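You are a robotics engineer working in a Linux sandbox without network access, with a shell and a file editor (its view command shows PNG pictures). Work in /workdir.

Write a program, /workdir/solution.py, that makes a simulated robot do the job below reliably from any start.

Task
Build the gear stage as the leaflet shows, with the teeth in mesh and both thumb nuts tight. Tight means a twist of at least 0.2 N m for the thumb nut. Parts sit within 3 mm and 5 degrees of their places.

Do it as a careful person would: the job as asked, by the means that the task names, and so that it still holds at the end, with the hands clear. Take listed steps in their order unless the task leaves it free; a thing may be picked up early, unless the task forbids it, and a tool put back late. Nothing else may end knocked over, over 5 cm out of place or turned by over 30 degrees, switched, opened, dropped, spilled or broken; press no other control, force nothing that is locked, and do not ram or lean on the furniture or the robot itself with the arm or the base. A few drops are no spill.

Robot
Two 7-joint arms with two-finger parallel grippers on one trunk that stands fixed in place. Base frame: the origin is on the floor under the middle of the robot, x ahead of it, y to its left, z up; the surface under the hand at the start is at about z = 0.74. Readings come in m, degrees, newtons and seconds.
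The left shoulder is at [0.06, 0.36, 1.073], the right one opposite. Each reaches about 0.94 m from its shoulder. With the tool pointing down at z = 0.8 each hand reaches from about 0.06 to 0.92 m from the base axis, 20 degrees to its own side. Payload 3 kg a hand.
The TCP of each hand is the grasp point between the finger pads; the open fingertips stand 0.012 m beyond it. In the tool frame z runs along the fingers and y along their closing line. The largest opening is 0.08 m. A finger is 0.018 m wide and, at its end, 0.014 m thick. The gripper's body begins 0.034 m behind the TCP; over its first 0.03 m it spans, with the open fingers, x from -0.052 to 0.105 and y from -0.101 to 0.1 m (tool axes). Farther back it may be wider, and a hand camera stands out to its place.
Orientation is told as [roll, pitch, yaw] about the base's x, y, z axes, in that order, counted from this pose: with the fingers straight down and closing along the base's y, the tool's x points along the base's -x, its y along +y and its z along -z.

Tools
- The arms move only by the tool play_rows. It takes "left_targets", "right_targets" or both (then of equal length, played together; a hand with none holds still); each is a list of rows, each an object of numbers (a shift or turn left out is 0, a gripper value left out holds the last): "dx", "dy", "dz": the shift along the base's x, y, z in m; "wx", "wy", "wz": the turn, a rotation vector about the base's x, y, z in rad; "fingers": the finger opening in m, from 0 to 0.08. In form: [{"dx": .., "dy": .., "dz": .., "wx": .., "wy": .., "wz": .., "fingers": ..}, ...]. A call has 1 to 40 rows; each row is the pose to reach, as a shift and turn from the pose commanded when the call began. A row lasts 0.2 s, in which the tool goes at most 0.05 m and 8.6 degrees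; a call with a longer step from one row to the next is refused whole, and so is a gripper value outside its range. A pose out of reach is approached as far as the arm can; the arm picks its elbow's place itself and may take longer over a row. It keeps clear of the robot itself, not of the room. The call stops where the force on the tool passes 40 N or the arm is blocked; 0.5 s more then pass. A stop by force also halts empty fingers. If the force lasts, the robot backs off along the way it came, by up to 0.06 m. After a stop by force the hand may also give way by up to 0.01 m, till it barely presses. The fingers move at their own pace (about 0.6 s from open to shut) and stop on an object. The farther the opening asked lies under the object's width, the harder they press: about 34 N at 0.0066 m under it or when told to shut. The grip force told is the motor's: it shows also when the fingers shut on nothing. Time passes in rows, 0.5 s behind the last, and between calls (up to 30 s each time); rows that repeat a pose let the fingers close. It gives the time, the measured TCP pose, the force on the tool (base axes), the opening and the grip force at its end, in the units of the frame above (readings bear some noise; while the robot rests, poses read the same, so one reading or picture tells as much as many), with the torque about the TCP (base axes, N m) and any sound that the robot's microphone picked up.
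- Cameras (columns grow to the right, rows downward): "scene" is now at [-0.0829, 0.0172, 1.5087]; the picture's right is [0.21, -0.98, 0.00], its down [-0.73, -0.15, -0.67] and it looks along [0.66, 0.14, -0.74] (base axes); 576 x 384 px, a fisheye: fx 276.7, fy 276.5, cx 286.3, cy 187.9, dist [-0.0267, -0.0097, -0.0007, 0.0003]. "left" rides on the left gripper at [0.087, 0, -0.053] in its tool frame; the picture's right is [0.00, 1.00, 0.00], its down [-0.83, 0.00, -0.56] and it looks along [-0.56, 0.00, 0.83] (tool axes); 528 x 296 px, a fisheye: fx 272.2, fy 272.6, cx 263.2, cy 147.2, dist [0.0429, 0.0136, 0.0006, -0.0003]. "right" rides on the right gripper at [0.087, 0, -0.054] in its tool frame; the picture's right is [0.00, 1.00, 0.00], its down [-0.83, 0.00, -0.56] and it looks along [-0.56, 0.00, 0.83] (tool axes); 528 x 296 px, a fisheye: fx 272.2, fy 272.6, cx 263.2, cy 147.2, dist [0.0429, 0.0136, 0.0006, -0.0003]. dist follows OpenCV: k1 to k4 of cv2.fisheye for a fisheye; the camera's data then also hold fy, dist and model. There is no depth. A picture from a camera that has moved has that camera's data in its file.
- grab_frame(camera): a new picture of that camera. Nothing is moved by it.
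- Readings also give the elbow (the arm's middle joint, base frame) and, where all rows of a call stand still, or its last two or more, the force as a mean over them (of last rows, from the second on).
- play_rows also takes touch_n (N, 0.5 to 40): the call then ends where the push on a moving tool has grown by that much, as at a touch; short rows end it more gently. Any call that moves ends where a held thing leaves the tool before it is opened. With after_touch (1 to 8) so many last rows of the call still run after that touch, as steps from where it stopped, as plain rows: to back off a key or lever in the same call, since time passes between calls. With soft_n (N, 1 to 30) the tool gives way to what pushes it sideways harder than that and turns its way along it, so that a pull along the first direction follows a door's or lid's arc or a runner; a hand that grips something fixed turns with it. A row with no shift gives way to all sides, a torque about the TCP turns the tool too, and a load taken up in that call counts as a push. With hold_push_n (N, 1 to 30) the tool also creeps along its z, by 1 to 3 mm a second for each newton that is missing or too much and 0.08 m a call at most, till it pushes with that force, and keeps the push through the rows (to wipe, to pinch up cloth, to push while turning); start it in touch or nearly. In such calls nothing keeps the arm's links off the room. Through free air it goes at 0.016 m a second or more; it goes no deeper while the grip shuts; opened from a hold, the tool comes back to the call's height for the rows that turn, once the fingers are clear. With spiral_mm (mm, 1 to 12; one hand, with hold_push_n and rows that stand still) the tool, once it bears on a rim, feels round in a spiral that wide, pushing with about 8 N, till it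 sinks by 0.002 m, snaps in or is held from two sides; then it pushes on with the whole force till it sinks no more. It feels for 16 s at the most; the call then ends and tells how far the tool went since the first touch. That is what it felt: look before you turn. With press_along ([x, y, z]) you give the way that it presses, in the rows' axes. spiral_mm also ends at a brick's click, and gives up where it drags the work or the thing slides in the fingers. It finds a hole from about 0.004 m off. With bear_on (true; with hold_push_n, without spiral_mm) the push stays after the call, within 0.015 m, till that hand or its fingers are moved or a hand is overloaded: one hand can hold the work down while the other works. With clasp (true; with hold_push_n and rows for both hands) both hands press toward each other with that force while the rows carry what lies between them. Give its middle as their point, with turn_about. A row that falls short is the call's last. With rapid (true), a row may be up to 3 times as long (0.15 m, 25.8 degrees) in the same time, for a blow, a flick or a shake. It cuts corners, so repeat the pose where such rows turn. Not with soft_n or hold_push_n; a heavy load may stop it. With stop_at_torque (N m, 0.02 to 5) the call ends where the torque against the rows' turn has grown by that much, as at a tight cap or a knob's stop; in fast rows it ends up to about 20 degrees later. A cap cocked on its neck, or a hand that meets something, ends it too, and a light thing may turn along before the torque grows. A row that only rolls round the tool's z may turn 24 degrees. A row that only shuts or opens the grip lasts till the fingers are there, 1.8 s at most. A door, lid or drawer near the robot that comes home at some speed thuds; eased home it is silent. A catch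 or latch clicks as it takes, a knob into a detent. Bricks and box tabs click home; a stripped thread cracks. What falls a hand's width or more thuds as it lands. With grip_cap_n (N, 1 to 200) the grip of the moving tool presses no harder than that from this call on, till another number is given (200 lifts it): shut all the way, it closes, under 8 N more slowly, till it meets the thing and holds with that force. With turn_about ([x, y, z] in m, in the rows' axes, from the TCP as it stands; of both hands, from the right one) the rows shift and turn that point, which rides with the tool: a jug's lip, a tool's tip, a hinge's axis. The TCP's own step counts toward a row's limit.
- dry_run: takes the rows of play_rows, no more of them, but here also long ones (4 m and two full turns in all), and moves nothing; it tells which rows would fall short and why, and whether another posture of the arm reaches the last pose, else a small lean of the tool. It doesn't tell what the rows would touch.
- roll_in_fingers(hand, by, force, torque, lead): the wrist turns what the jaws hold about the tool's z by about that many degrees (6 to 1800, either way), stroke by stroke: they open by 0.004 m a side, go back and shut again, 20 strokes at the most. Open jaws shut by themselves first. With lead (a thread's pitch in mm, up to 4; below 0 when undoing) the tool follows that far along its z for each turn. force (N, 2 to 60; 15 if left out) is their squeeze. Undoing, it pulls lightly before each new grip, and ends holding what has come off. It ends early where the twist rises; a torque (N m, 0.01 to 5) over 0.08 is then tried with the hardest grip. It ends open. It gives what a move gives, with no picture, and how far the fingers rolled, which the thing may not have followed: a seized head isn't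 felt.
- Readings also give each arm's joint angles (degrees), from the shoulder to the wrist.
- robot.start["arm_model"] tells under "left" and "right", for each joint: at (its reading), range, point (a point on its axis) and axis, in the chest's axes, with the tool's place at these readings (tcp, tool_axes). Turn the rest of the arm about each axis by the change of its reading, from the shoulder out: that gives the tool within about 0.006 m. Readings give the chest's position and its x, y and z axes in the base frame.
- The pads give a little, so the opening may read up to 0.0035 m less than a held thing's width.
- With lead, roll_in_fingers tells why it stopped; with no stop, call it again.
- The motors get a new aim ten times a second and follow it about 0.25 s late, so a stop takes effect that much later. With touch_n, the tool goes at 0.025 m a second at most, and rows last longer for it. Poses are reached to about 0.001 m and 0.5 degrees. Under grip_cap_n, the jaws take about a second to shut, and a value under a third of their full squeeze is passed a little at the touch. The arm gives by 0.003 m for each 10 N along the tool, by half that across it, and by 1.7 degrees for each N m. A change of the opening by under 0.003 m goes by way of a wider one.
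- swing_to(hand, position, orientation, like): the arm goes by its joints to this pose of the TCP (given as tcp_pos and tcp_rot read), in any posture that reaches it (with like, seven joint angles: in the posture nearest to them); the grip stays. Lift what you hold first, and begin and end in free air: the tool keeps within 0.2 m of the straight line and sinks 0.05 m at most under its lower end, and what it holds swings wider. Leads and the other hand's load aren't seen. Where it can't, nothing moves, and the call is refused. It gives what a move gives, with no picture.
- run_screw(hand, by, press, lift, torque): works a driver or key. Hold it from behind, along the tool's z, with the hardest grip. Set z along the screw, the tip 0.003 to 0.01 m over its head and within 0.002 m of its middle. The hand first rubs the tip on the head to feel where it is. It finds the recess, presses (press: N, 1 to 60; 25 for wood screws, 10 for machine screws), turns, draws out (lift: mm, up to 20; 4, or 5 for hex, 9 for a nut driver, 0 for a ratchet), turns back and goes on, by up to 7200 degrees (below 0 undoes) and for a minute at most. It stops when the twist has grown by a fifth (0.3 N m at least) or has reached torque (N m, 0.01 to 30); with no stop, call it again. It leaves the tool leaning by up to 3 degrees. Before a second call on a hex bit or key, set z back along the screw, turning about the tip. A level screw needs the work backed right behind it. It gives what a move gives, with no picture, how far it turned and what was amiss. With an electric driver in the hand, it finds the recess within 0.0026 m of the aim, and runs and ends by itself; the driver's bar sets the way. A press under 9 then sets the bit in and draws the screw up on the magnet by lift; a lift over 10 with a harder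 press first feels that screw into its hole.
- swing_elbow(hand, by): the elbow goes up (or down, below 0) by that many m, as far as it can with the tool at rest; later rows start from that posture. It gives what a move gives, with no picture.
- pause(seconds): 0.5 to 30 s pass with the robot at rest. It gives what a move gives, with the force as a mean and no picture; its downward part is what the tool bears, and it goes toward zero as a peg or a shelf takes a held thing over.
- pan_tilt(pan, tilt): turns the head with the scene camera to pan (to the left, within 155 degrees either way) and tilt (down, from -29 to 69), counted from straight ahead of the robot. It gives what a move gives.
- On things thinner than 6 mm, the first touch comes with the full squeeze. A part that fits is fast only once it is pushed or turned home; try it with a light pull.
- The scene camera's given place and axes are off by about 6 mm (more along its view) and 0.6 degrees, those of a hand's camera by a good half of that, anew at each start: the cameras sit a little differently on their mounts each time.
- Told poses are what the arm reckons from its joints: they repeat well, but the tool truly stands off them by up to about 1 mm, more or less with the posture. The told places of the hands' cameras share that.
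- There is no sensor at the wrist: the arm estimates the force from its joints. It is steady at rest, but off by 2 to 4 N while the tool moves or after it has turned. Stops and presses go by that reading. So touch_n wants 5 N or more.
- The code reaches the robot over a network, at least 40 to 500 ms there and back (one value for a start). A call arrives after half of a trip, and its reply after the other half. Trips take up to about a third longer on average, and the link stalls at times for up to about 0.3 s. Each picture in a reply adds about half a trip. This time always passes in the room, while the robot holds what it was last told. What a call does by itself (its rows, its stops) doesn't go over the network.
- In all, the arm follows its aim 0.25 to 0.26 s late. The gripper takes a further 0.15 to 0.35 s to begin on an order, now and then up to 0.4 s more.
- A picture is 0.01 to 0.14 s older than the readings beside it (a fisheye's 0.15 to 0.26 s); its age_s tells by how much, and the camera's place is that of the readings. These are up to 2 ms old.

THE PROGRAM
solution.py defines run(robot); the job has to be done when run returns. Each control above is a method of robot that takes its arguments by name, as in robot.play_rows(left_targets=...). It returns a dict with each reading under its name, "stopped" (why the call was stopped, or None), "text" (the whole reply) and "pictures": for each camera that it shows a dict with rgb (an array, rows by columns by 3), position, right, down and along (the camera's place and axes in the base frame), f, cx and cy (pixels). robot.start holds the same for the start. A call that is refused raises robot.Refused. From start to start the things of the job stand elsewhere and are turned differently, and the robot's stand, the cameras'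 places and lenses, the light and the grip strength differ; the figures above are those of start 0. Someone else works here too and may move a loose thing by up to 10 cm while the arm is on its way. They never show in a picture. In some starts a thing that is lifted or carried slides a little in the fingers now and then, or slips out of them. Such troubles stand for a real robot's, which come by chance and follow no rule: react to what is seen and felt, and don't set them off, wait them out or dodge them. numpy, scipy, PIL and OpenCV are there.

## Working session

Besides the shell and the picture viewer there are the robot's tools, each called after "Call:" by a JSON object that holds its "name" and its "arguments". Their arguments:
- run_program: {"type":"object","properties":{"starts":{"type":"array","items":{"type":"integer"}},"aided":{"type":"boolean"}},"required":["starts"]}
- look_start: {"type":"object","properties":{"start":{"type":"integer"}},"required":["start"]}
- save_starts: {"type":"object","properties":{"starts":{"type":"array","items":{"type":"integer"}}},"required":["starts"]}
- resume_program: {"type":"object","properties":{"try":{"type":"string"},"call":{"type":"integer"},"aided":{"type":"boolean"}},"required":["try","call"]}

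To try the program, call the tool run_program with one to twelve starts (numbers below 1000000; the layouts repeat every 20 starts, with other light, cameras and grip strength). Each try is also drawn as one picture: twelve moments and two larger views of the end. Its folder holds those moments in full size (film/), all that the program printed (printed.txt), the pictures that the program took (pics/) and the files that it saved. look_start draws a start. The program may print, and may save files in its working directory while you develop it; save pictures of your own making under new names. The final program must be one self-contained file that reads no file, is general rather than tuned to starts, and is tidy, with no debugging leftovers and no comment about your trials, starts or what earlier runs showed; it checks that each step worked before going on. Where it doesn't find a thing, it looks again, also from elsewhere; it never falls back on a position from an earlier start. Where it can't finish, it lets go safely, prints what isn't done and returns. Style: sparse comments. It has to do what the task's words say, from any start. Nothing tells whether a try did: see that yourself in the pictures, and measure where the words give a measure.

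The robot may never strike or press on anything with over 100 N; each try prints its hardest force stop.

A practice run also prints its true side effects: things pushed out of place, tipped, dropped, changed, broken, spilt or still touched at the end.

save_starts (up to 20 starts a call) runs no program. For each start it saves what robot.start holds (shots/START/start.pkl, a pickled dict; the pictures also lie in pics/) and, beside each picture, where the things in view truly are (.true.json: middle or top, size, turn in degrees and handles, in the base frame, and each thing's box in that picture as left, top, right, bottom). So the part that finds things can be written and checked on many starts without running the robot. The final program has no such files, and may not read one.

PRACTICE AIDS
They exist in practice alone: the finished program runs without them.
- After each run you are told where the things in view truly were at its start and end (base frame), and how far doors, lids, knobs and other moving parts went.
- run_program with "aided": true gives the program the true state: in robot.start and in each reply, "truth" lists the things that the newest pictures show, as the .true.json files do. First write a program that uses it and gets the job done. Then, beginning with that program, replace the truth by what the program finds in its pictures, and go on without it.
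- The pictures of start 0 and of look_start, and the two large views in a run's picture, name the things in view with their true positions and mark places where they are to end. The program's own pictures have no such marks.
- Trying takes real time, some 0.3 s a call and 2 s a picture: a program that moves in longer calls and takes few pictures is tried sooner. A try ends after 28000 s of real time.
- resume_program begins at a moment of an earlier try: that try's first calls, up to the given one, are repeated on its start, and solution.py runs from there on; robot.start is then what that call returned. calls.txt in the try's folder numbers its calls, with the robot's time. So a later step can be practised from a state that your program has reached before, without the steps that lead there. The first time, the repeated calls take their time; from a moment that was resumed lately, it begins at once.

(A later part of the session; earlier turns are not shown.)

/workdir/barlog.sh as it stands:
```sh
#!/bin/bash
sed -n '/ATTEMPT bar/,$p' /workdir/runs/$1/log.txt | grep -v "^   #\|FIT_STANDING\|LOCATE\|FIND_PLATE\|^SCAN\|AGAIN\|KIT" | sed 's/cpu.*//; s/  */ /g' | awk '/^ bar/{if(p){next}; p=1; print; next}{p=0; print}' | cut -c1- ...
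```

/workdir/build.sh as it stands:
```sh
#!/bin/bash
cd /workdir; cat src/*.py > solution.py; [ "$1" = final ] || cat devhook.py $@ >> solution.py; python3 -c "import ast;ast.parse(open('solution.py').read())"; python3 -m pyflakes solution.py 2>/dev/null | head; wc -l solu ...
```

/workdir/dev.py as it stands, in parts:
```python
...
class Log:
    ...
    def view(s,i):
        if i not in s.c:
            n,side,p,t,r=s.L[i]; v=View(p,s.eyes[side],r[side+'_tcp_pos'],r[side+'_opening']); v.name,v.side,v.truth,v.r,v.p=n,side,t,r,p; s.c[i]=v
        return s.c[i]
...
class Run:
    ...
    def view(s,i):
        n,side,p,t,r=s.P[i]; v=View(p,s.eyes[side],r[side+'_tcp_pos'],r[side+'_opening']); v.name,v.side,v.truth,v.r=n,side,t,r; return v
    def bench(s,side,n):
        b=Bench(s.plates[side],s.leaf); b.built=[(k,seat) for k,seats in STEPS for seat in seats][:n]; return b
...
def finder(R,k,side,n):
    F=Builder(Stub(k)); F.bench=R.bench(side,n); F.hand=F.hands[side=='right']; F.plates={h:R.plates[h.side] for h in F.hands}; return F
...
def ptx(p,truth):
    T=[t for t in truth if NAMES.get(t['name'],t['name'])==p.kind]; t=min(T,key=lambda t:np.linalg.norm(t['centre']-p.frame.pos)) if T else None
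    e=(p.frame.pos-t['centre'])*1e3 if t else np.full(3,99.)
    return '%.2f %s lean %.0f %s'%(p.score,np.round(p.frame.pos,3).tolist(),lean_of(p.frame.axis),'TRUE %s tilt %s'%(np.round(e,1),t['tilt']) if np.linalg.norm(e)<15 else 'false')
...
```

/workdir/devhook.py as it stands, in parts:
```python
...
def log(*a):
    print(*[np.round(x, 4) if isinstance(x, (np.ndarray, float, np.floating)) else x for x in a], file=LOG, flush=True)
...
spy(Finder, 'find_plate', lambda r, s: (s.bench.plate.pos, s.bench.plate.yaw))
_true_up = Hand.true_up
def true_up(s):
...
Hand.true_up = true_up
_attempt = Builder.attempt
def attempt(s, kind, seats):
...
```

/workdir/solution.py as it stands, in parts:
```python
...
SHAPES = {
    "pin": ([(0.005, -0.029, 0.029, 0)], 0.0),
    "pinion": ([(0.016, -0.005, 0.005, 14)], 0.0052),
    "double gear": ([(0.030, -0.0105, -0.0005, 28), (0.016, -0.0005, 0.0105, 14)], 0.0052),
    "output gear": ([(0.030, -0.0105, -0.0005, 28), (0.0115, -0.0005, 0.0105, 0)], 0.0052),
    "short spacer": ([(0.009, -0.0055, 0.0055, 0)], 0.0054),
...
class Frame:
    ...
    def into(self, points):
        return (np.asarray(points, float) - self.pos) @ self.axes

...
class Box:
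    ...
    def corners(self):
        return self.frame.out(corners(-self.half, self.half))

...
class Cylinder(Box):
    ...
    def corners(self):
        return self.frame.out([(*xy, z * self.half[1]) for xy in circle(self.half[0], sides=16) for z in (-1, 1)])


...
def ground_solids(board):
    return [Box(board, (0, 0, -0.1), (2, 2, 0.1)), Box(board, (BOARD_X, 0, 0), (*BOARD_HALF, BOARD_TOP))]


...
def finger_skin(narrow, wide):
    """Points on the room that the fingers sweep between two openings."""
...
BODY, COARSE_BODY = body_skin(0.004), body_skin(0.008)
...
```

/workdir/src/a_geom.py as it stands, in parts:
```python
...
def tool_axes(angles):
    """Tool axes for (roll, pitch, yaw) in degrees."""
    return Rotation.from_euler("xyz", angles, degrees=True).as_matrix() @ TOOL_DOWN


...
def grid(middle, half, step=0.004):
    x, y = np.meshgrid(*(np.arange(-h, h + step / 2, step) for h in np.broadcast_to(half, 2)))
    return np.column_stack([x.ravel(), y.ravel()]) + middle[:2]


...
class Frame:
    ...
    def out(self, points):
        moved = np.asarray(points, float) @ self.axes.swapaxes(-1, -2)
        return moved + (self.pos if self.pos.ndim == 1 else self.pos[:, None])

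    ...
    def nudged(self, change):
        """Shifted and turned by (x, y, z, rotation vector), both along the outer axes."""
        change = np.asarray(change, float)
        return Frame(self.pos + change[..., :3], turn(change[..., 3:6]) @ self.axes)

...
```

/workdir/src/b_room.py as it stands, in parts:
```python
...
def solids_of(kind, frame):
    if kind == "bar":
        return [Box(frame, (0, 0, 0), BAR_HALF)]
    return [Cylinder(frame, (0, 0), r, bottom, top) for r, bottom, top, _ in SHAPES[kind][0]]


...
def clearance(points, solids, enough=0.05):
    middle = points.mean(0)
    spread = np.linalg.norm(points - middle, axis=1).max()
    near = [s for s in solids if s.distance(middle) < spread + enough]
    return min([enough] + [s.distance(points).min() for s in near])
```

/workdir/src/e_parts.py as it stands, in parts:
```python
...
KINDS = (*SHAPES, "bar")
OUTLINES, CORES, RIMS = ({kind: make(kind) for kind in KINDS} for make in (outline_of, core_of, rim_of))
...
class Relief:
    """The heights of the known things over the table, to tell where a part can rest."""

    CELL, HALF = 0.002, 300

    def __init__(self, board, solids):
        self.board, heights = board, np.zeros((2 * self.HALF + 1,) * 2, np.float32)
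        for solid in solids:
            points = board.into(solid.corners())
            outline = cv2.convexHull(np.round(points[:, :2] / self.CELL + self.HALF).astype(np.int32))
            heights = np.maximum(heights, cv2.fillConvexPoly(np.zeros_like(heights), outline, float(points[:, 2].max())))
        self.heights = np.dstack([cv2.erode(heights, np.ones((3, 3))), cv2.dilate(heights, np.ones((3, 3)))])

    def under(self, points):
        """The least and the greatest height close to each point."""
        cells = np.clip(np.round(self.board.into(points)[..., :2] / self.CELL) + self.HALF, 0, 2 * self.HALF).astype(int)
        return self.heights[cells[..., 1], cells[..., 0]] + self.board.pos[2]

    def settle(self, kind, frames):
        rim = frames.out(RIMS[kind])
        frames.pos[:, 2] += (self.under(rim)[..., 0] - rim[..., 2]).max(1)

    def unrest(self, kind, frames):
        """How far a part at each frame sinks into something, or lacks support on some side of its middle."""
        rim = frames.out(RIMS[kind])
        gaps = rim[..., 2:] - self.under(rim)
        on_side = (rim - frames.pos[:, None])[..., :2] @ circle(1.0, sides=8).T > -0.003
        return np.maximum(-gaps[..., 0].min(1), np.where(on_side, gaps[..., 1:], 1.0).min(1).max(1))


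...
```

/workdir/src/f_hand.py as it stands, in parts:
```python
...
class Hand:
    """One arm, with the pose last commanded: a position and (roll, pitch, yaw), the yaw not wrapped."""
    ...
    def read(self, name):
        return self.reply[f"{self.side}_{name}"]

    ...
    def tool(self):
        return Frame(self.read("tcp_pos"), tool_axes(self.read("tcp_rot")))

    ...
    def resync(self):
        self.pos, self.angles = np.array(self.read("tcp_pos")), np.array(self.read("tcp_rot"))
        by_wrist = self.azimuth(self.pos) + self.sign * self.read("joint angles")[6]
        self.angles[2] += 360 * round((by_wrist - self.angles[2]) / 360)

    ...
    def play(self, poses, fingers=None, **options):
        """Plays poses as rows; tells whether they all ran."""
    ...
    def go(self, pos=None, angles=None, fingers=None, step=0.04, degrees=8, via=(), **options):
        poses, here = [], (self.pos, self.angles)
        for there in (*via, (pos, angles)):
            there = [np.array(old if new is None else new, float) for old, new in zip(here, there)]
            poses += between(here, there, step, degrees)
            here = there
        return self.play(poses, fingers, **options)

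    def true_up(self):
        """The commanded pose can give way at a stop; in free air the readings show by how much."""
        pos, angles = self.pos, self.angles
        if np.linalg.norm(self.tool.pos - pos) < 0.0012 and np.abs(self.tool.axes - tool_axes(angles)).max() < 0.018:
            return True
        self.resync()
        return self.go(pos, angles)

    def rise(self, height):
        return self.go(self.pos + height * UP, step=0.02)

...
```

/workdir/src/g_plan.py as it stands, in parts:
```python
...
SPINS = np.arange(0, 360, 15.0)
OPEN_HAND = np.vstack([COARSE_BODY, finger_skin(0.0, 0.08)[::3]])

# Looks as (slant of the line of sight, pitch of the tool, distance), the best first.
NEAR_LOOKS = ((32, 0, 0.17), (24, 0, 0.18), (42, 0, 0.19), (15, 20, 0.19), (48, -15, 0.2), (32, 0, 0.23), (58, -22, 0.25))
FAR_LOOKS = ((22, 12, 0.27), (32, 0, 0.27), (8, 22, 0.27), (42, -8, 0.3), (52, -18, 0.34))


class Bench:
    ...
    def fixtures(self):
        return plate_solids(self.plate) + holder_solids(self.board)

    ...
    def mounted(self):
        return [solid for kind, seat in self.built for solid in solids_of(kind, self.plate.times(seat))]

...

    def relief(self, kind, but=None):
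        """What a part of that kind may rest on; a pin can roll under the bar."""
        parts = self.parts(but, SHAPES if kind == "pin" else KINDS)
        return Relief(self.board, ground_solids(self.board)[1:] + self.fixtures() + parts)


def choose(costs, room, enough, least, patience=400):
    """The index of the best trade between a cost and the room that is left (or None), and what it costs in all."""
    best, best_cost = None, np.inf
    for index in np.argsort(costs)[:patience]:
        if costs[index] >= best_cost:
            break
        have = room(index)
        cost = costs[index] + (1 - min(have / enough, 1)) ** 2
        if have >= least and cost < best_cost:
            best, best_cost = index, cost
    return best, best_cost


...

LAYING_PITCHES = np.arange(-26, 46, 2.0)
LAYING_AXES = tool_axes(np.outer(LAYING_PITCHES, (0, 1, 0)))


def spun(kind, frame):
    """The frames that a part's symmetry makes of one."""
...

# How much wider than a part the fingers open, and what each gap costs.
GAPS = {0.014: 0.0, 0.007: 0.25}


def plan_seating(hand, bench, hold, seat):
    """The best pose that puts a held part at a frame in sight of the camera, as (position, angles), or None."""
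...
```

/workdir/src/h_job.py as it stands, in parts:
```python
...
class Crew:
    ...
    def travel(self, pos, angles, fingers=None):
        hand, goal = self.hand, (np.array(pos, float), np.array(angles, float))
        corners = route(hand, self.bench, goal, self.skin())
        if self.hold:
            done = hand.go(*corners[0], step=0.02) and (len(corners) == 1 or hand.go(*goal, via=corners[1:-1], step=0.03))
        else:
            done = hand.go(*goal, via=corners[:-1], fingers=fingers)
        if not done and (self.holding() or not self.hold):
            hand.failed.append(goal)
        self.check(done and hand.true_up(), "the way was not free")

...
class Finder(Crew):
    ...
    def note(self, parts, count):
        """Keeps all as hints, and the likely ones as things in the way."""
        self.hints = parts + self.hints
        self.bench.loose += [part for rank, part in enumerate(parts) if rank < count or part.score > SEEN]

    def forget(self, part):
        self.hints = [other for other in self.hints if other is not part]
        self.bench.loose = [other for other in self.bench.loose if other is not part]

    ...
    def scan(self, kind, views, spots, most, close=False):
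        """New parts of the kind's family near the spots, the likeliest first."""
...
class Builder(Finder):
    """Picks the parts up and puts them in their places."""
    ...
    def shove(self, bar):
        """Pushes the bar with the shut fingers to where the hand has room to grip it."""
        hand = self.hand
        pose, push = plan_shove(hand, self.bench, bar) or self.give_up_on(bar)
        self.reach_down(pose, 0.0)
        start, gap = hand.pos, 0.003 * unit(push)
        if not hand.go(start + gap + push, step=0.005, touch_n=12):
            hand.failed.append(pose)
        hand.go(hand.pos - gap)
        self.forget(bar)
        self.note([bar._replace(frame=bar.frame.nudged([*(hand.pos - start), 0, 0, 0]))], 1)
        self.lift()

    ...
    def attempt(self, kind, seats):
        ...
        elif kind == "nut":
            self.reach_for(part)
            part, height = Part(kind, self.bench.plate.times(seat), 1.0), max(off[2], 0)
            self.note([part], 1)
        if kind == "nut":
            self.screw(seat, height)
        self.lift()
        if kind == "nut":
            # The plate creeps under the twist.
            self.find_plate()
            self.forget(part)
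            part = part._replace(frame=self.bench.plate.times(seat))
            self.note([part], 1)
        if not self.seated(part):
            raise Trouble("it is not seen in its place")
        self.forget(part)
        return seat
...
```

Call:
{"name": "run_program", "arguments": {"starts": [83,87,84,85,86,99], "aided": true}}

```text
start 83: the program ran to its end; ended at 686 s after 353 calls; force stops 0; side effects: none; picture: runs/028_start83/film.png
truly, at the start (base frame, m): axle pin middle [0.59, 0.04, 0.778], turned -90.0 degrees; axle pin middle [0.59, 0.09, 0.778], turned -90.0 degrees; axle pin middle [0.59, 0.14, 0.778], turned -90.0 degrees; brass pinion middle [0.538, -0.07, 0.754], turned 70.0 degrees; double gear middle [0.555, 0.214, 0.755], turned 137.0 degrees; output gear middle [0.575, -0.314, 0.759], turned 100.0 degrees; short spacer middle [0.635, -0.319, 0.754], turned -40.0 degrees; short spacer middle [0.397, -0.405, 0.754], turned 159.0 degrees; long spacer middle [0.366, -0.088, 0.76], turned -170.0 degrees; bridge bar middle [0.585, -0.13, 0.765], turned -90.0 degrees; thumb nut middle [0.332, -0.22, 0.748], turned 153.0 degrees; thumb nut middle [0.655, -0.119, 0.75], turned 172.0 degrees; gear plate middle [0.455, -0.13, 0.79], turned -90.0 degrees; gear kit board middle [0.505, -0.13, 0.754], turned -90.0 degrees; gear stage leaflet middle [0.799, -0.175, 0.873], turned -87.0 degrees
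truly, at the end (base frame, m): axle pin middle [0.455, -0.088, 0.792], turned -87.0 degrees; axle pin middle [0.455, -0.13, 0.792], turned -47.0 degrees; axle pin middle [0.455, -0.172, 0.792], turned -90.0 degrees; brass pinion middle [0.455, -0.088, 0.782], turned 115.0 degrees; double gear middle [0.455, -0.13, 0.787], turned 167.0 degrees; output gear middle [0.455, -0.172, 0.798], turned 89.0 degrees; short spacer middle [0.455, -0.13, 0.803], turned -33.0 degrees; short spacer middle [0.455, -0.172, 0.782], turned 129.0 degrees; long spacer middle [0.455, -0.088, 0.798], turned -125.0 degrees; bridge bar middle [0.455, -0.129, 0.814], turned -90.0 degrees; thumb nut middle [0.332, -0.22, 0.748], turned 153.0 degrees; thumb nut middle [0.655, -0.119, 0.75], turned 172.0 degrees
(drop bar)
bar: the bar is not in the fingers
(drop bar)
bar: the bar is not in the fingers
(drop bar)
bar: the bar is not in the fingers
bar: the bar is not in the fingers
Stopped: (test ends before the nuts). Not in place: nut, nut.
t 686 calls 353 pics 96 cpu 142 mem 611

start 87: the program ran to its end; ended at 491 s after 278 calls; force stops 0; side effects: none; picture: runs/028_start87/film.png
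truly, at the start (base frame, m): axle pin middle [0.59, 0.19, 0.778], turned -90.0 degrees; axle pin middle [0.59, 0.24, 0.778], turned -90.0 degrees; axle pin middle [0.59, 0.29, 0.778], turned -90.0 degrees; brass pinion middle [0.632, 0.146, 0.754], turned -170.0 degrees; double gear middle [0.445, 0.228, 0.759], turned -56.0 degrees; output gear middle [0.404, -0.245, 0.759], turned -144.0 degrees; short spacer middle [0.523, -0.051, 0.754], turned -176.0 degrees; short spacer middle [0.545, 0.18, 0.754], turned 55.0 degrees; long spacer middle [0.566, 0.352, 0.751], turned 140.0 degrees; bridge bar middle [0.585, 0.02, 0.765], turned -90.0 degrees; thumb nut middle [0.59, -0.308, 0.752], turned 66.0 degrees; thumb nut middle [0.328, -0.12, 0.748], turned -114.0 degrees; gear stage leaflet middle [0.798, -0.051, 0.873], turned -85.0 degrees; gear kit board middle [0.505, 0.02, 0.754], turned -90.0 degrees; gear plate middle [0.455, 0.02, 0.79], turned -90.0 degrees
truly, at the end (base frame, m): axle pin middle [0.455, 0.062, 0.792], turned -105.0 degrees; axle pin middle [0.455, 0.02, 0.792], turned -115.0 degrees; axle pin middle [0.455, -0.023, 0.792], turned -89.0 degrees; brass pinion middle [0.455, 0.062, 0.782], turned 151.0 degrees; double gear middle [0.455, 0.02, 0.787], turned -68.0 degrees; output gear middle [0.455, -0.023, 0.798], turned -114.0 degrees; long spacer middle [0.455, 0.062, 0.798], turned 129.0 degrees; bridge bar middle [0.455, 0.02, 0.814], turned -90.0 degrees; thumb nut middle [0.59, -0.308, 0.752], turned 66.0 degrees; thumb nut middle [0.328, -0.12, 0.748], turned -114.0 degrees
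(drop bar)
bar: the bar is not in the fingers
(drop bar)
bar: the bar is not in the fingers
Stopped: (test ends before the nuts). Not in place: nut, nut.
t 491 calls 278 pics 82 cpu 81 mem 618

start 84: the program ran to its end; ended at 678 s after 343 calls; force stops 0; side effects: none; picture: runs/028_start84/film.png
truly, at the start (base frame, m): axle pin middle [0.54, 0.09, 0.778], turned -90.0 degrees; axle pin middle [0.54, 0.14, 0.778], turned -90.0 degrees; axle pin middle [0.54, 0.19, 0.778], turned -90.0 degrees; brass pinion middle [0.432, -0.242, 0.754], turned -80.0 degrees; double gear middle [0.448, 0.25, 0.757], turned 164.0 degrees; output gear middle [0.48, -0.418, 0.756], turned -19.0 degrees; short spacer middle [0.285, -0.128, 0.745], turned 63.0 degrees; short spacer middle [0.492, -0.181, 0.754], turned 102.0 degrees; long spacer middle [0.627, 0.183, 0.751], turned 68.0 degrees; bridge bar middle [0.535, -0.08, 0.765], turned -90.0 degrees; thumb nut middle [0.327, -0.177, 0.757], turned -179.0 degrees; thumb nut middle [0.572, -0.22, 0.757], turned -7.0 degrees; gear stage leaflet middle [0.725, -0.203, 0.873], turned -88.0 degrees; gear kit board middle [0.455, -0.08, 0.754], turned -90.0 degrees; gear plate middle [0.405, -0.08, 0.79], turned -90.0 degrees
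truly, at the end (base frame, m): axle pin middle [0.405, -0.038, 0.792], turned -90.0 degrees; axle pin middle [0.405, -0.08, 0.792], turned -120.0 degrees; axle pin middle [0.405, -0.123, 0.792], turned -84.0 degrees; brass pinion middle [0.405, -0.037, 0.782], turned -98.0 degrees; double gear middle [0.405, -0.08, 0.787], turned 134.0 degrees; output gear middle [0.405, -0.123, 0.798], turned -20.0 degrees; bridge bar middle [0.405, -0.081, 0.814], turned -90.0 degrees; thumb nut middle [0.327, -0.177, 0.757], turned -179.0 degrees; thumb nut middle [0.572, -0.22, 0.757], turned -7.0 degrees
(drop bar)
bar: the bar is not in the fingers
(drop bar)
bar: the bar is not in the fingers
(drop bar)
bar: the bar is not in the fingers
Stopped: (test ends before the nuts). Not in place: nut, nut.
t 677 calls 343 pics 98 cpu 120 mem 598

start 85: the program ran to its end; ended at 622 s after 344 calls; force stops 0; side effects: none; picture: runs/028_start85/film.png
truly, at the start (base frame, m): axle pin middle [0.54, 0.19, 0.778], turned -90.0 degrees; axle pin middle [0.54, 0.24, 0.778], turned -90.0 degrees; axle pin middle [0.54, 0.29, 0.778], turned -90.0 degrees; brass pinion middle [0.691, 0.282, 0.745], turned 111.0 degrees; double gear middle [0.42, 0.305, 0.759], turned -116.0 degrees; output gear middle [0.577, -0.291, 0.759], turned -151.0 degrees; short spacer middle [0.482, -0.127, 0.754], turned -135.0 degrees; short spacer middle [0.489, 0.158, 0.754], turned 113.0 degrees; long spacer middle [0.33, 0.31, 0.76], turned -99.0 degrees; bridge bar middle [0.535, 0.02, 0.765], turned -90.0 degrees; thumb nut middle [0.322, -0.189, 0.757], turned 77.0 degrees; thumb nut middle [0.568, -0.138, 0.757], turned 127.0 degrees; gear stage leaflet middle [0.758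, 0.014, 0.873], turned -78.0 degrees; gear kit board middle [0.455, 0.02, 0.754], turned -90.0 degrees; gear plate middle [0.405, 0.02, 0.79], turned -90.0 degrees
truly, at the end (base frame, m): axle pin middle [0.405, 0.062, 0.792], turned -105.0 degrees; axle pin middle [0.405, 0.02, 0.792], turned -120.0 degrees; axle pin middle [0.405, -0.022, 0.792], turned -90.0 degrees; brass pinion middle [0.405, 0.063, 0.782], turned 131.0 degrees; double gear middle [0.405, 0.02, 0.787], turned -98.0 degrees; output gear middle [0.404, -0.022, 0.798], turned -139.0 degrees; short spacer middle [0.405, 0.02, 0.803], turned -135.0 degrees; short spacer middle [0.405, -0.022, 0.782], turned 101.0 degrees; bridge bar middle [0.404, 0.021, 0.814], turned -90.0 degrees; thumb nut middle [0.322, -0.189, 0.757], turned 77.0 degrees; thumb nut middle [0.568, -0.138, 0.757], turned 126.0 degrees
(drop bar)
bar: the bar is not in the fingers
(drop bar)
bar: the bar is not in the fingers
(drop bar)
bar: the bar is not in the fingers
Stopped: (test ends before the nuts). Not in place: nut, nut.
t 622 calls 344 pics 97 cpu 112 mem 610

start 86: the program ran to its end; ended at 755 s after 339 calls; force stops 0; side effects: none; picture: runs/028_start86/film.png
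truly, at the start (base frame, m): axle pin middle [0.59, 0.04, 0.778], turned -90.0 degrees; axle pin middle [0.59, 0.09, 0.778], turned -90.0 degrees; axle pin middle [0.59, 0.14, 0.778], turned -90.0 degrees; brass pinion middle [0.42, 0.193, 0.753], turned 136.0 degrees; double gear middle [0.669, 0.169, 0.755], turned -41.0 degrees; output gear middle [0.478, -0.364, 0.759], turned -46.0 degrees; short spacer middle [0.386, -0.063, 0.754], turned 54.0 degrees; short spacer middle [0.539, -0.234, 0.754], turned 158.0 degrees; long spacer middle [0.674, -0.028, 0.748], turned -91.0 degrees; bridge bar middle [0.585, -0.13, 0.765], turned -90.0 degrees; thumb nut middle [0.637, -0.35, 0.757], turned -7.0 degrees; thumb nut middle [0.354, -0.267, 0.75], turned 46.0 degrees; gear plate middle [0.455, -0.13, 0.79], turned -90.0 degrees; gear kit board middle [0.505, -0.13, 0.754], turned -90.0 degrees; gear stage leaflet middle [0.821, -0.133, 0.873], turned -83.0 degrees
truly, at the end (base frame, m): axle pin middle [0.455, -0.088, 0.792], turned -90.0 degrees; axle pin middle [0.455, -0.13, 0.792], turned -121.0 degrees; axle pin middle [0.455, -0.173, 0.792], turned 177.0 degrees; brass pinion middle [0.455, -0.088, 0.782], turned 161.0 degrees; double gear middle [0.455, -0.131, 0.787], turned -102.0 degrees; output gear middle [0.455, -0.173, 0.798], turned -32.0 degrees; short spacer middle [0.455, -0.173, 0.782], turned 23.0 degrees; short spacer middle [0.455, -0.13, 0.803], turned 172.0 degrees; long spacer middle [0.456, -0.088, 0.798], turned -37.0 degrees; bridge bar middle [0.455, -0.13, 0.814], turned -90.0 degrees; thumb nut middle [0.637, -0.35, 0.757], turned -7.0 degrees; thumb nut middle [0.354, -0.267, 0.75], turned 46.0 degrees
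bar: the bar is not in the fingers
(drop bar)
bar: the bar is not in the fingers
(drop bar)
bar: the bar is not in the fingers
Stopped: (test ends before the nuts). Not in place: nut, nut.
t 755 calls 339 pics 90 cpu 113 mem 616

start 99: the program ran to its end; ended at 859 s after 388 calls; force stops 0; side effects: none; picture: runs/028_start99/film.png
truly, at the start (base frame, m): axle pin middle [0.69, 0.04, 0.778], turned -90.0 degrees; axle pin middle [0.69, 0.09, 0.778], turned -90.0 degrees; axle pin middle [0.69, 0.14, 0.778], turned -90.0 degrees; brass pinion middle [0.476, -0.039, 0.754], turned -89.0 degrees; double gear middle [0.539, 0.197, 0.758], turned 37.0 degrees; output gear middle [0.652, -0.443, 0.759], turned 3.0 degrees; short spacer middle [0.765, -0.346, 0.745], turned -104.0 degrees; short spacer middle [0.657, -0.367, 0.754], turned -86.0 degrees; long spacer middle [0.468, 0.106, 0.76], turned -141.0 degrees; bridge bar middle [0.685, -0.13, 0.765], turned -90.0 degrees; thumb nut middle [0.633, -0.262, 0.757], turned 132.0 degrees; thumb nut middle [0.432, -0.252, 0.748], turned 178.0 degrees; gear plate middle [0.555, -0.13, 0.79], turned -90.0 degrees; gear kit board middle [0.605, -0.13, 0.754], turned -90.0 degrees
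truly, at the end (base frame, m): axle pin middle [0.555, -0.088, 0.792], turned -90.0 degrees; axle pin middle [0.555, -0.13, 0.792], turned -119.0 degrees; axle pin middle [0.555, -0.173, 0.792], turned -90.0 degrees; brass pinion middle [0.555, -0.087, 0.782], turned -75.0 degrees; double gear middle [0.555, -0.13, 0.787], turned 72.0 degrees; output gear middle [0.555, -0.172, 0.798], turned 33.0 degrees; short spacer middle [0.555, -0.13, 0.803], turned -87.0 degrees; short spacer middle [0.555, -0.172, 0.782], turned -84.0 degrees; long spacer middle [0.555, -0.087, 0.798], turned -157.0 degrees; bridge bar middle [0.615, -0.248, 0.753], turned -88.0 degrees; thumb nut middle [0.645, -0.431, 0.757], turned 139.0 degrees; thumb nut middle [0.432, -0.252, 0.748], turned 178.0 degrees
(drop bar)
bar: the bar is not in the fingers
(drop bar)
bar: the bar is not in the fingers
bar: the bar is not in the fingers
bar: the bar is not in the fingers
Stopped: the bar would not go in its place. Not in place: bar, nut, nut.
t 859 calls 388 pics 109 cpu 213 mem 601
```

```bash
cd /workdir; ./barlog.sh 028_start99 110 | grep -v "ATTEMPT\|bar None\|FIT_HELD\|OFFSET" | uniq | sed 's/CHOOSE_GRASP \([a-z]*\) bar \([0-9.]*\) True.*0.042/GRASP \1 \2/; s/TROUBLE bar/T/; s/PLAN_SHOVE/SHOVE/' | tail -n +3 | head -44; for s in 83 84 85 86 87 99; do echo $s shoves $(grep -c PLAN_SHOVE runs/028_start$s/log.txt) offsets $(grep OFFSET runs/028_start$s/log.txt | awk '{n++; if($2>1.2||$3>0.018){m++; s=s" "sprintf("%.1f/%.3f",$2,$3)}} END{print n, m+0, s}' | cut -c1-150); done
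```

```text
DROP bar at kit [0. 0. 0.124]
T the bar is not in the fingers
 bar 0.52 [ 0.6351 -0.1225 0.753 ] lean 0 err [ 1.1 0.5 -0. ] tilt 0 
 bar 0.68 [ 0.6333 -0.123 0.753 ] lean 0 err [-0.7 -0. -0. ] tilt 0 
SHOVE right [0.0689 0.1304 0.0225] [ 0. 0. 184.2577] [ 0.0141 -0.1895 0. ] 
 bar 0.40 [ 0.6532 -0.3782 0.753 ] lean 0 err [ 5.2 -67.2 -0. ] tilt 0 
 bar 0.35 [ 0.653 -0.3124 0.763 ] lean 58 err [ 5. -1.4 10. ] tilt 0 
SHOVE right [ 0.0756 -0.1839 0.031 ] [0. 0. 4.3823] [ 0.0499 0.0038 -0. ] 
 bar 0.41 [ 0.6525 -0.3784 0.753 ] lean 0 err [ 4.5 -67.4 -0. ] tilt 0 
 bar 0.36 [ 0.6527 -0.3231 0.7663] lean 60 err [ 4.7 -12.1 13.3] tilt 0 
GRASP right 0.138 [ 0.6439 -0.3124 0.7689] [ 0.0018 -6.1704 96.5573] 
DROP bar at kit [ 0.0552 -0.1127 0.1106]
T the bar is not in the fingers
 bar 0.34 [ 0.6074 -0.3021 0.7641] lean 90 err [ -7.6 -54.1 11.1] tilt 0 
 bar 0.40 [ 0.6056 -0.2083 0.7691] lean 10 err [-9.4 39.7 16.1] tilt 0 
SHOVE right [ 0.0476 -0.0268 0.0388] [0. 0. 2.0916] [ 0.0018 -0.05 -0. ] 
 bar 0.37 [ 0.6058 -0.2403 0.7658] lean 90 err [-9.2 7.7 12.8] tilt 0 
GRASP right 1.9111 [ 0.6226 -0.2714 0.7794] [ -0.0241 -7.3898 -85.6614
T the bar is not in the fingers
 bar 0.36 [ 0.6126 -0.2446 0.7626] lean 20 err [-2.4 3.4 9.6] tilt 0 
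SHOVE right [0.0618 0.0094 0.0292] [0. 0. 1.7184] [ 0.003 -0.1 0. ] 
 bar 0.34 [ 0.6053 -0.2468 0.7691] lean 87 err [-9.7 1.2 16.1] tilt 0 
SHOVE right [0.0575 0.0097 0.0315] [ 0. -12. 181.6186] [ 0.0014 -0.05 -0. ] 
 bar 0.35 [ 0.6118 -0.2502 0.7664] lean 59 err [-3.2 -2.2 13.4] tilt 0 
SHOVE right [0.0555 0.0042 0.0401] [ 0. -12. 3.4549] [ 0.009 -0.1497 -0. ] 
 bar 0.29 [ 0.6079 -0.2953 0.7688] lean 87 err [ -7.1 -47.3 15.8] tilt 0 
 bar 0.36 [ 0.6225 -0.2496 0.7703] lean 10 err [ 7.5 -1.6 17.3] tilt 0 
 bar 0.38 [ 0.6111 -0.2514 0.7659] lean 62 err [-3.9 -3.4 12.9] tilt 0 
SHOVE right [0.0545 0.0025 0.0381] [ 0. 12. 1.8546] [ 0.0016 -0.05 -0. ] 
 bar 0.37 [ 0.6055 -0.2361 0.7681] lean 87 err [-9.5 11.9 15.1] tilt 0 
 bar 0.28 [ 0.6211 -0.2497 0.7673] lean 7 err [ 6.1 -1.7 14.3] tilt 0 
GRASP right 1.9438 [ 0.6228 -0.2693 0.7792] [ -0.0004 -6.8346 -85.2616
T the bar is not in the fingers
 bar 0.33 [ 0.611 -0.2407 0.7645] lean 8 err [-4. 7.3 11.5] tilt 0 
SHOVE right [ 0.0545 -0.2332 0.044 ] [ 0. 0. -0.8393] [ 0.0028 0.19 -0. ] 
FAILED the bar would not go in its place
83 shoves 3 offsets 39 9 1.4/0.002 1.3/0.005 1.2/0.005 1.4/0.002 1.7/0.002 1.6/0.003 1.4/0.006 1.4/0.004 1.4/0.002
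84 shoves 3 offsets 29 4 1.7/0.002 1.7/0.004 1.7/0.004 1.3/0.005
85 shoves 2 offsets 30 5 1.3/0.004 1.3/0.004 1.4/0.005 1.3/0.003 1.6/0.009
86 shoves 3 offsets 43 11 1.2/0.003 1.2/0.006 1.8/0.006 1.7/0.004 1.2/0.009 1.3/0.003 1.2/0.005 1.2/0.006 1.2/0.005 1.5/0.005 1.9/0.004
87 shoves 1 offsets 36 8 1.3/0.002 1.5/0.003 2.4/0.005 1.2/0.007 1.2/0.009 1.2/0.005 1.5/0.004 1.5/0.005
99 shoves 8 offsets 55 8 1.2/0.006 1.5/0.005 1.2/0.004 1.4/0.005 1.4/0.005 1.6/0.004 1.3/0.005 1.5/0.004
```

```bash
cd /workdir && grep -B1 -A1 "OFFSET [12]\.[3-9]" runs/028_start87/log.txt | sed 's/q3.*//; s/  */ /g' | cut -c1-110 | head -28; grep -c "'touch_n': 13" runs/02[678]_start8[37]/log.txt
```

```text
 #67 t117 l [0.4558, 0.0211, 0.8437] [-0.1, -0.1, -44.8] 0.0091 [0.3, 0.6, -0.4] 
OFFSET 1.5196 0.0025
 #68 t118 l [0.4544, 0.019, 0.8434] [-0.1, -0.1, -44.8] 0.0091 [-1.2, 1.5, 0.6] 
--
 #84 t136 l [0.5867, 0.2902, 0.8694] [0.0, 0.3, -45.2] 0.0794 [-0.4, -1.4, 1.3] 
OFFSET 2.434 0.0052
 #85 t138 l [0.5877, 0.2931, 0.868] [0.3, -0.1, -44.7] 0.0794 [1.2, -1.4, 0.6] 
--
 #255 t435 l [0.5403, 0.1671, 0.9415] [0.2, -18.2, -120.1] 0.0797 [-0.1, -1.0, 1.3] 
OFFSET 1.4919 0.0043
 #256 t436 l [0.5403, 0.1659, 0.9393] [-0.1, -17.7, -119.8] 0.0797 [-0.1, 0.5, 0.8] 
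--
 #258 t440 l [0.2859, 0.02, 0.9389] [-0.1, -17.8, 0.3] 0.0797 [1.7, 1.7, -1.1] 
OFFSET 1.4664 0.005
 #259 t440 l [0.2872, 0.0198, 0.9402] [-0.2, -17.7, 0.1] 0.0797 [2.6, 2.4, -2.7] 
runs/026_start83/log.txt:0
runs/026_start87/log.txt:3
runs/027_start83/log.txt:5
runs/027_start87/log.txt:1
runs/028_start83/log.txt:2
runs/028_start87/log.txt:3
```

```bash
cd /workdir && python3 - <<'E'
s=open('src/f_hand.py').read()
old=s[s.index('    def true_up(self):'):s.index('    def rise(self, height):')]
new='''    def astray(self, limit):
        return np.linalg.norm(self.tool.pos - self.pos) > limit or np.abs(self.tool.axes - tool_axes(self.angles)).max() > 12 * limit

    def settle(self):
        """Lets the arm come to rest in free air, and makes up for a commanded pose that gave way at an earlier stop."""
        goal = self.pos, self.angles
        if self.astray(0.0007) and not self.play([goal]):
            return False
        if self.astray(0.0015):
            self.resync()
            return self.go(*goal)
        return True

'''
s=s.replace(old,new)
open('src/f_hand.py','w').write(s)
s=open('src/h_job.py').read()
s=s.replace("hand.true_up()","hand.settle()")
old='''        self.forget(bar)
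        self.note([bar._replace(frame=bar.frame.nudged([*(hand.pos - start), 0, 0, 0]))], 1)
'''
new='''        there = bar.frame.nudged([*(hand.pos - start), 0, 0, 0])
        swept = np.linspace(bar.frame.out(RIMS["bar"]), there.out(RIMS["bar"]), 20).reshape(-1, 3)
        for part in [part for part in self.bench.loose if clearance(swept, solids_of(part.kind, part.frame)) < 0]:
            self.forget(part)
        self.note([bar._replace(frame=there)], 1)
'''
assert old in s; s=s.replace(old,new)
open('src/h_job.py','w').write(s)
s=open('devhook.py').read()
a=s.index('_true_up = Hand.true_up'); b=s.index('_attempt = Builder.attempt')
s=s[:a]+'''_astray = Hand.astray
def astray(s, limit):
    r = _astray(s, limit)
    if r and limit > 0.001: log('OFFSET', (s.tool.pos - s.pos) * 1e3, np.abs(s.tool.axes - tool_axes(s.angles)).max())
    return r
Hand.astray = astray
'''+s[b:]
open('devhook.py','w').write(s)
E
cat > tmp/t3.py <<'E'
from dev import *
import re
run='028_start99'; R=Run(run); L=open('runs/%s/log.txt'%run).read().split('\n'); pics=[]; out=[]
for i,l in enumerate(L):
    m=re.match(r'\s+#\d+ pic (\d+)',l)
    if m: pics.append(int(m.group(1)))
    if l.startswith('SCAN bar'): out.append(pics[-2:])
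for js in out[3:5]+out[7:11]:
    V=[R.view(j) for j in js]; F=finder(R,19,V[0].side,9); T=[t for v in V for t in v.truth if t['name']=='bridge bar']
    print(js,[ptx(p,T[-1:]) for p in F.scan('bar',V,grid(np.array(T[-1]['centre'])+(.02,.03,0),.1,.005),1,close=True)])
E
PYTHONPATH=$PYTHONPATH:. python3 tmp/t3.py
```

```text
[66, 67] ['0.67 [0.648, -0.311, 0.753] lean 0 TRUE [ 0.2  0.1 -0. ] tilt 0']
[67, 68] ['0.61 [0.648, -0.311, 0.753] lean 0 TRUE [-0.1 -0.1 -0. ] tilt 0']
[71, 72] ['0.66 [0.648, -0.312, 0.753] lean 0 TRUE [-0.2 -0.6 -0. ] tilt 0']
[72, 73] ['0.72 [0.648, -0.311, 0.753] lean 0 TRUE [ 0.1  0.2 -0. ] tilt 0']
[74, 75] ['0.69 [0.615, -0.248, 0.753] lean 0 TRUE [ 0.3  0.  -0. ] tilt 0']
[81, 82] ['0.67 [0.615, -0.248, 0.753] lean 0 TRUE [ 0.3  0.1 -0. ] tilt 0']
```

```bash
cd /workdir && python3 - <<'E'
def sub(f,old,new):
    s=open('src/'+f).read(); assert s.count(old)==1,(f,old,s.count(old)); open('src/'+f,'w').write(s.replace(old,new))
s=open('src/e_parts.py').read()
old=s[s.index('    """The heights of the known things over the table'):s.index('    def under(self, points):')]
sub('e_parts.py',old,'''    """The heights of the known things over the table, to tell where a part can rest; props may have been pushed away."""

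    CELL, HALF = 0.002, 300

    def __init__(self, board, solids, props=()):
        self.board = board
        least, near = self.drawn(solids), np.ones((3, 3))
        self.heights = np.dstack([cv2.erode(least, near), cv2.dilate(np.maximum(least, self.drawn(props)), near)])

    def drawn(self, solids):
        heights = np.zeros((2 * self.HALF + 1,) * 2, np.float32)
        for solid in solids:
            points = self.board.into(solid.corners())
            outline = cv2.convexHull(np.round(points[:, :2] / self.CELL + self.HALF).astype(np.int32))
            heights = np.maximum(heights, cv2.fillConvexPoly(np.zeros_like(heights), outline, float(points[:, 2].max())))
        return heights

''')
s=open('src/g_plan.py').read()
old=s[s.index('    def relief(self, kind, but=None):'):s.index('def choose(')]
sub('g_plan.py',old,'''    def relief(self, kind, but=None):
        """What a part of that kind may rest on; a pin can roll under the bar, and the bar can push parts aside."""
        fixed, parts = ground_solids(self.board)[1:] + self.fixtures(), self.parts(but, SHAPES if kind == "pin" else KINDS)
        return Relief(self.board, fixed + self.mounted(), parts) if kind == "bar" else Relief(self.board, fixed + parts)


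''')
sub('g_plan.py','''LAYING_PITCHES = np.arange(-26, 46, 2.0)
LAYING_AXES = tool_axes(np.outer(LAYING_PITCHES, (0, 1, 0)))


''','')
sub('g_plan.py','''# How much wider than a part the fingers open, and what each gap costs.
GAPS = {0.014: 0.0, 0.007: 0.25}


''','')
sub('g_plan.py','''OPEN_HAND = np.vstack([COARSE_BODY, finger_skin(0.0, 0.08)[::3]])
''','''OPEN_HAND = np.vstack([COARSE_BODY, finger_skin(0.0, 0.08)[::3]])
LAYING_PITCHES = np.arange(-26, 46, 2.0)
LAYING_AXES = tool_axes(np.outer(LAYING_PITCHES, (0, 1, 0)))

# How much wider than a part the fingers open, and what each gap costs.
GAPS = {0.014: 0.0, 0.007: 0.25}
''')
sub('h_job.py','# The plate creeps under the twist.','# The twist can shift the plate.')
E
./build.sh final; awk 'length>130{print FILENAME":"FNR": "length}' src/*.py | tr '\n' ' '; grep -n "#" src/*.py | cut -c1-170; python3 - <<'E'
import ast,re
s=open('/workdir/solution.py').read(); t=ast.parse(s); names=set()
for n in ast.walk(t):
    if isinstance(n,(ast.FunctionDef,ast.ClassDef)): names.add(n.name)
for n in t.body:
    if isinstance(n,ast.Assign):
        for x in ast.walk(n.targets[0]):
            if isinstance(x,ast.Name): names.add(x.id)
print('unused',[n for n in names if len(re.findall(r'\b'+n+r'\b',s))<2])
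E
```

```text
1858 solution.py
src/c_view.py:133: 155 src/d_kit.py:38: 134 src/e_parts.py:5: 132 src/e_parts.py:19: 154 src/e_parts.py:28: 135 src/e_parts.py:45: 135 src/e_parts.py:46: 134 src/e_parts.py:137: 141 src/e_parts.py:175: 133 src/e_parts.py:243: 132 src/f_hand.py:97: 133 src/g_plan.py:29: 132 src/g_plan.py:196: 137 src/h_job.py:87: 134 src/h_job.py:166: 132 src/h_job.py:209: 131 src/h_job.py:215: 132 src/h_job.py:235: 138 src/h_job.py:249: 132 src/h_job.py:257: 144 src/h_job.py:290: 143 src/h_job.py:397: 138 src/a_geom.py:17:# The kit as it is laid out: origin on the table under the middle of the gear plate, y toward the motor label.
src/a_geom.py:29:# Round parts as tiers of (radius, bottom, top, teeth) about their middle, and the radius of the bore.
src/a_geom.py:40:# For a hold from above: the height of the TCP over the part's middle, and the width between the pads.
src/a_geom.py:44:# Colours as ranges of log(red / green), log(blue / green) and green.
src/e_parts.py:66:    # A standing pin mirrors the ground and has no colour of its own.
src/e_parts.py:89:        # A lying pin shows a band of gleams rather than an outline.
src/e_parts.py:167:        # The bar's roll hardly shows, so lying flat is preferred.
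src/g_plan.py:11:# How much wider than a part the fingers open, and what each gap costs.
src/g_plan.py:14:# Looks as (slant of the line of sight, pitch of the tool, distance), the best first.
src/h_job.py:7:# The leaflet's steps: a kind of part, the places along the plate that take one, and the height of its foot there.
src/h_job.py:17:# Sideways shifts with which a part that does not go in feels for its way.
src/h_job.py:411:                # Tooth stands on tooth: turn a little, and ease away from the other gear, since the pins have play.
src/h_job.py:468:            # The fingers bear the most twist on a flat of the knurl, so short turns try every phase.
src/h_job.py:514:            # The twist can shift the plate.
unused ['run', '__getitem__', 'MM']
```

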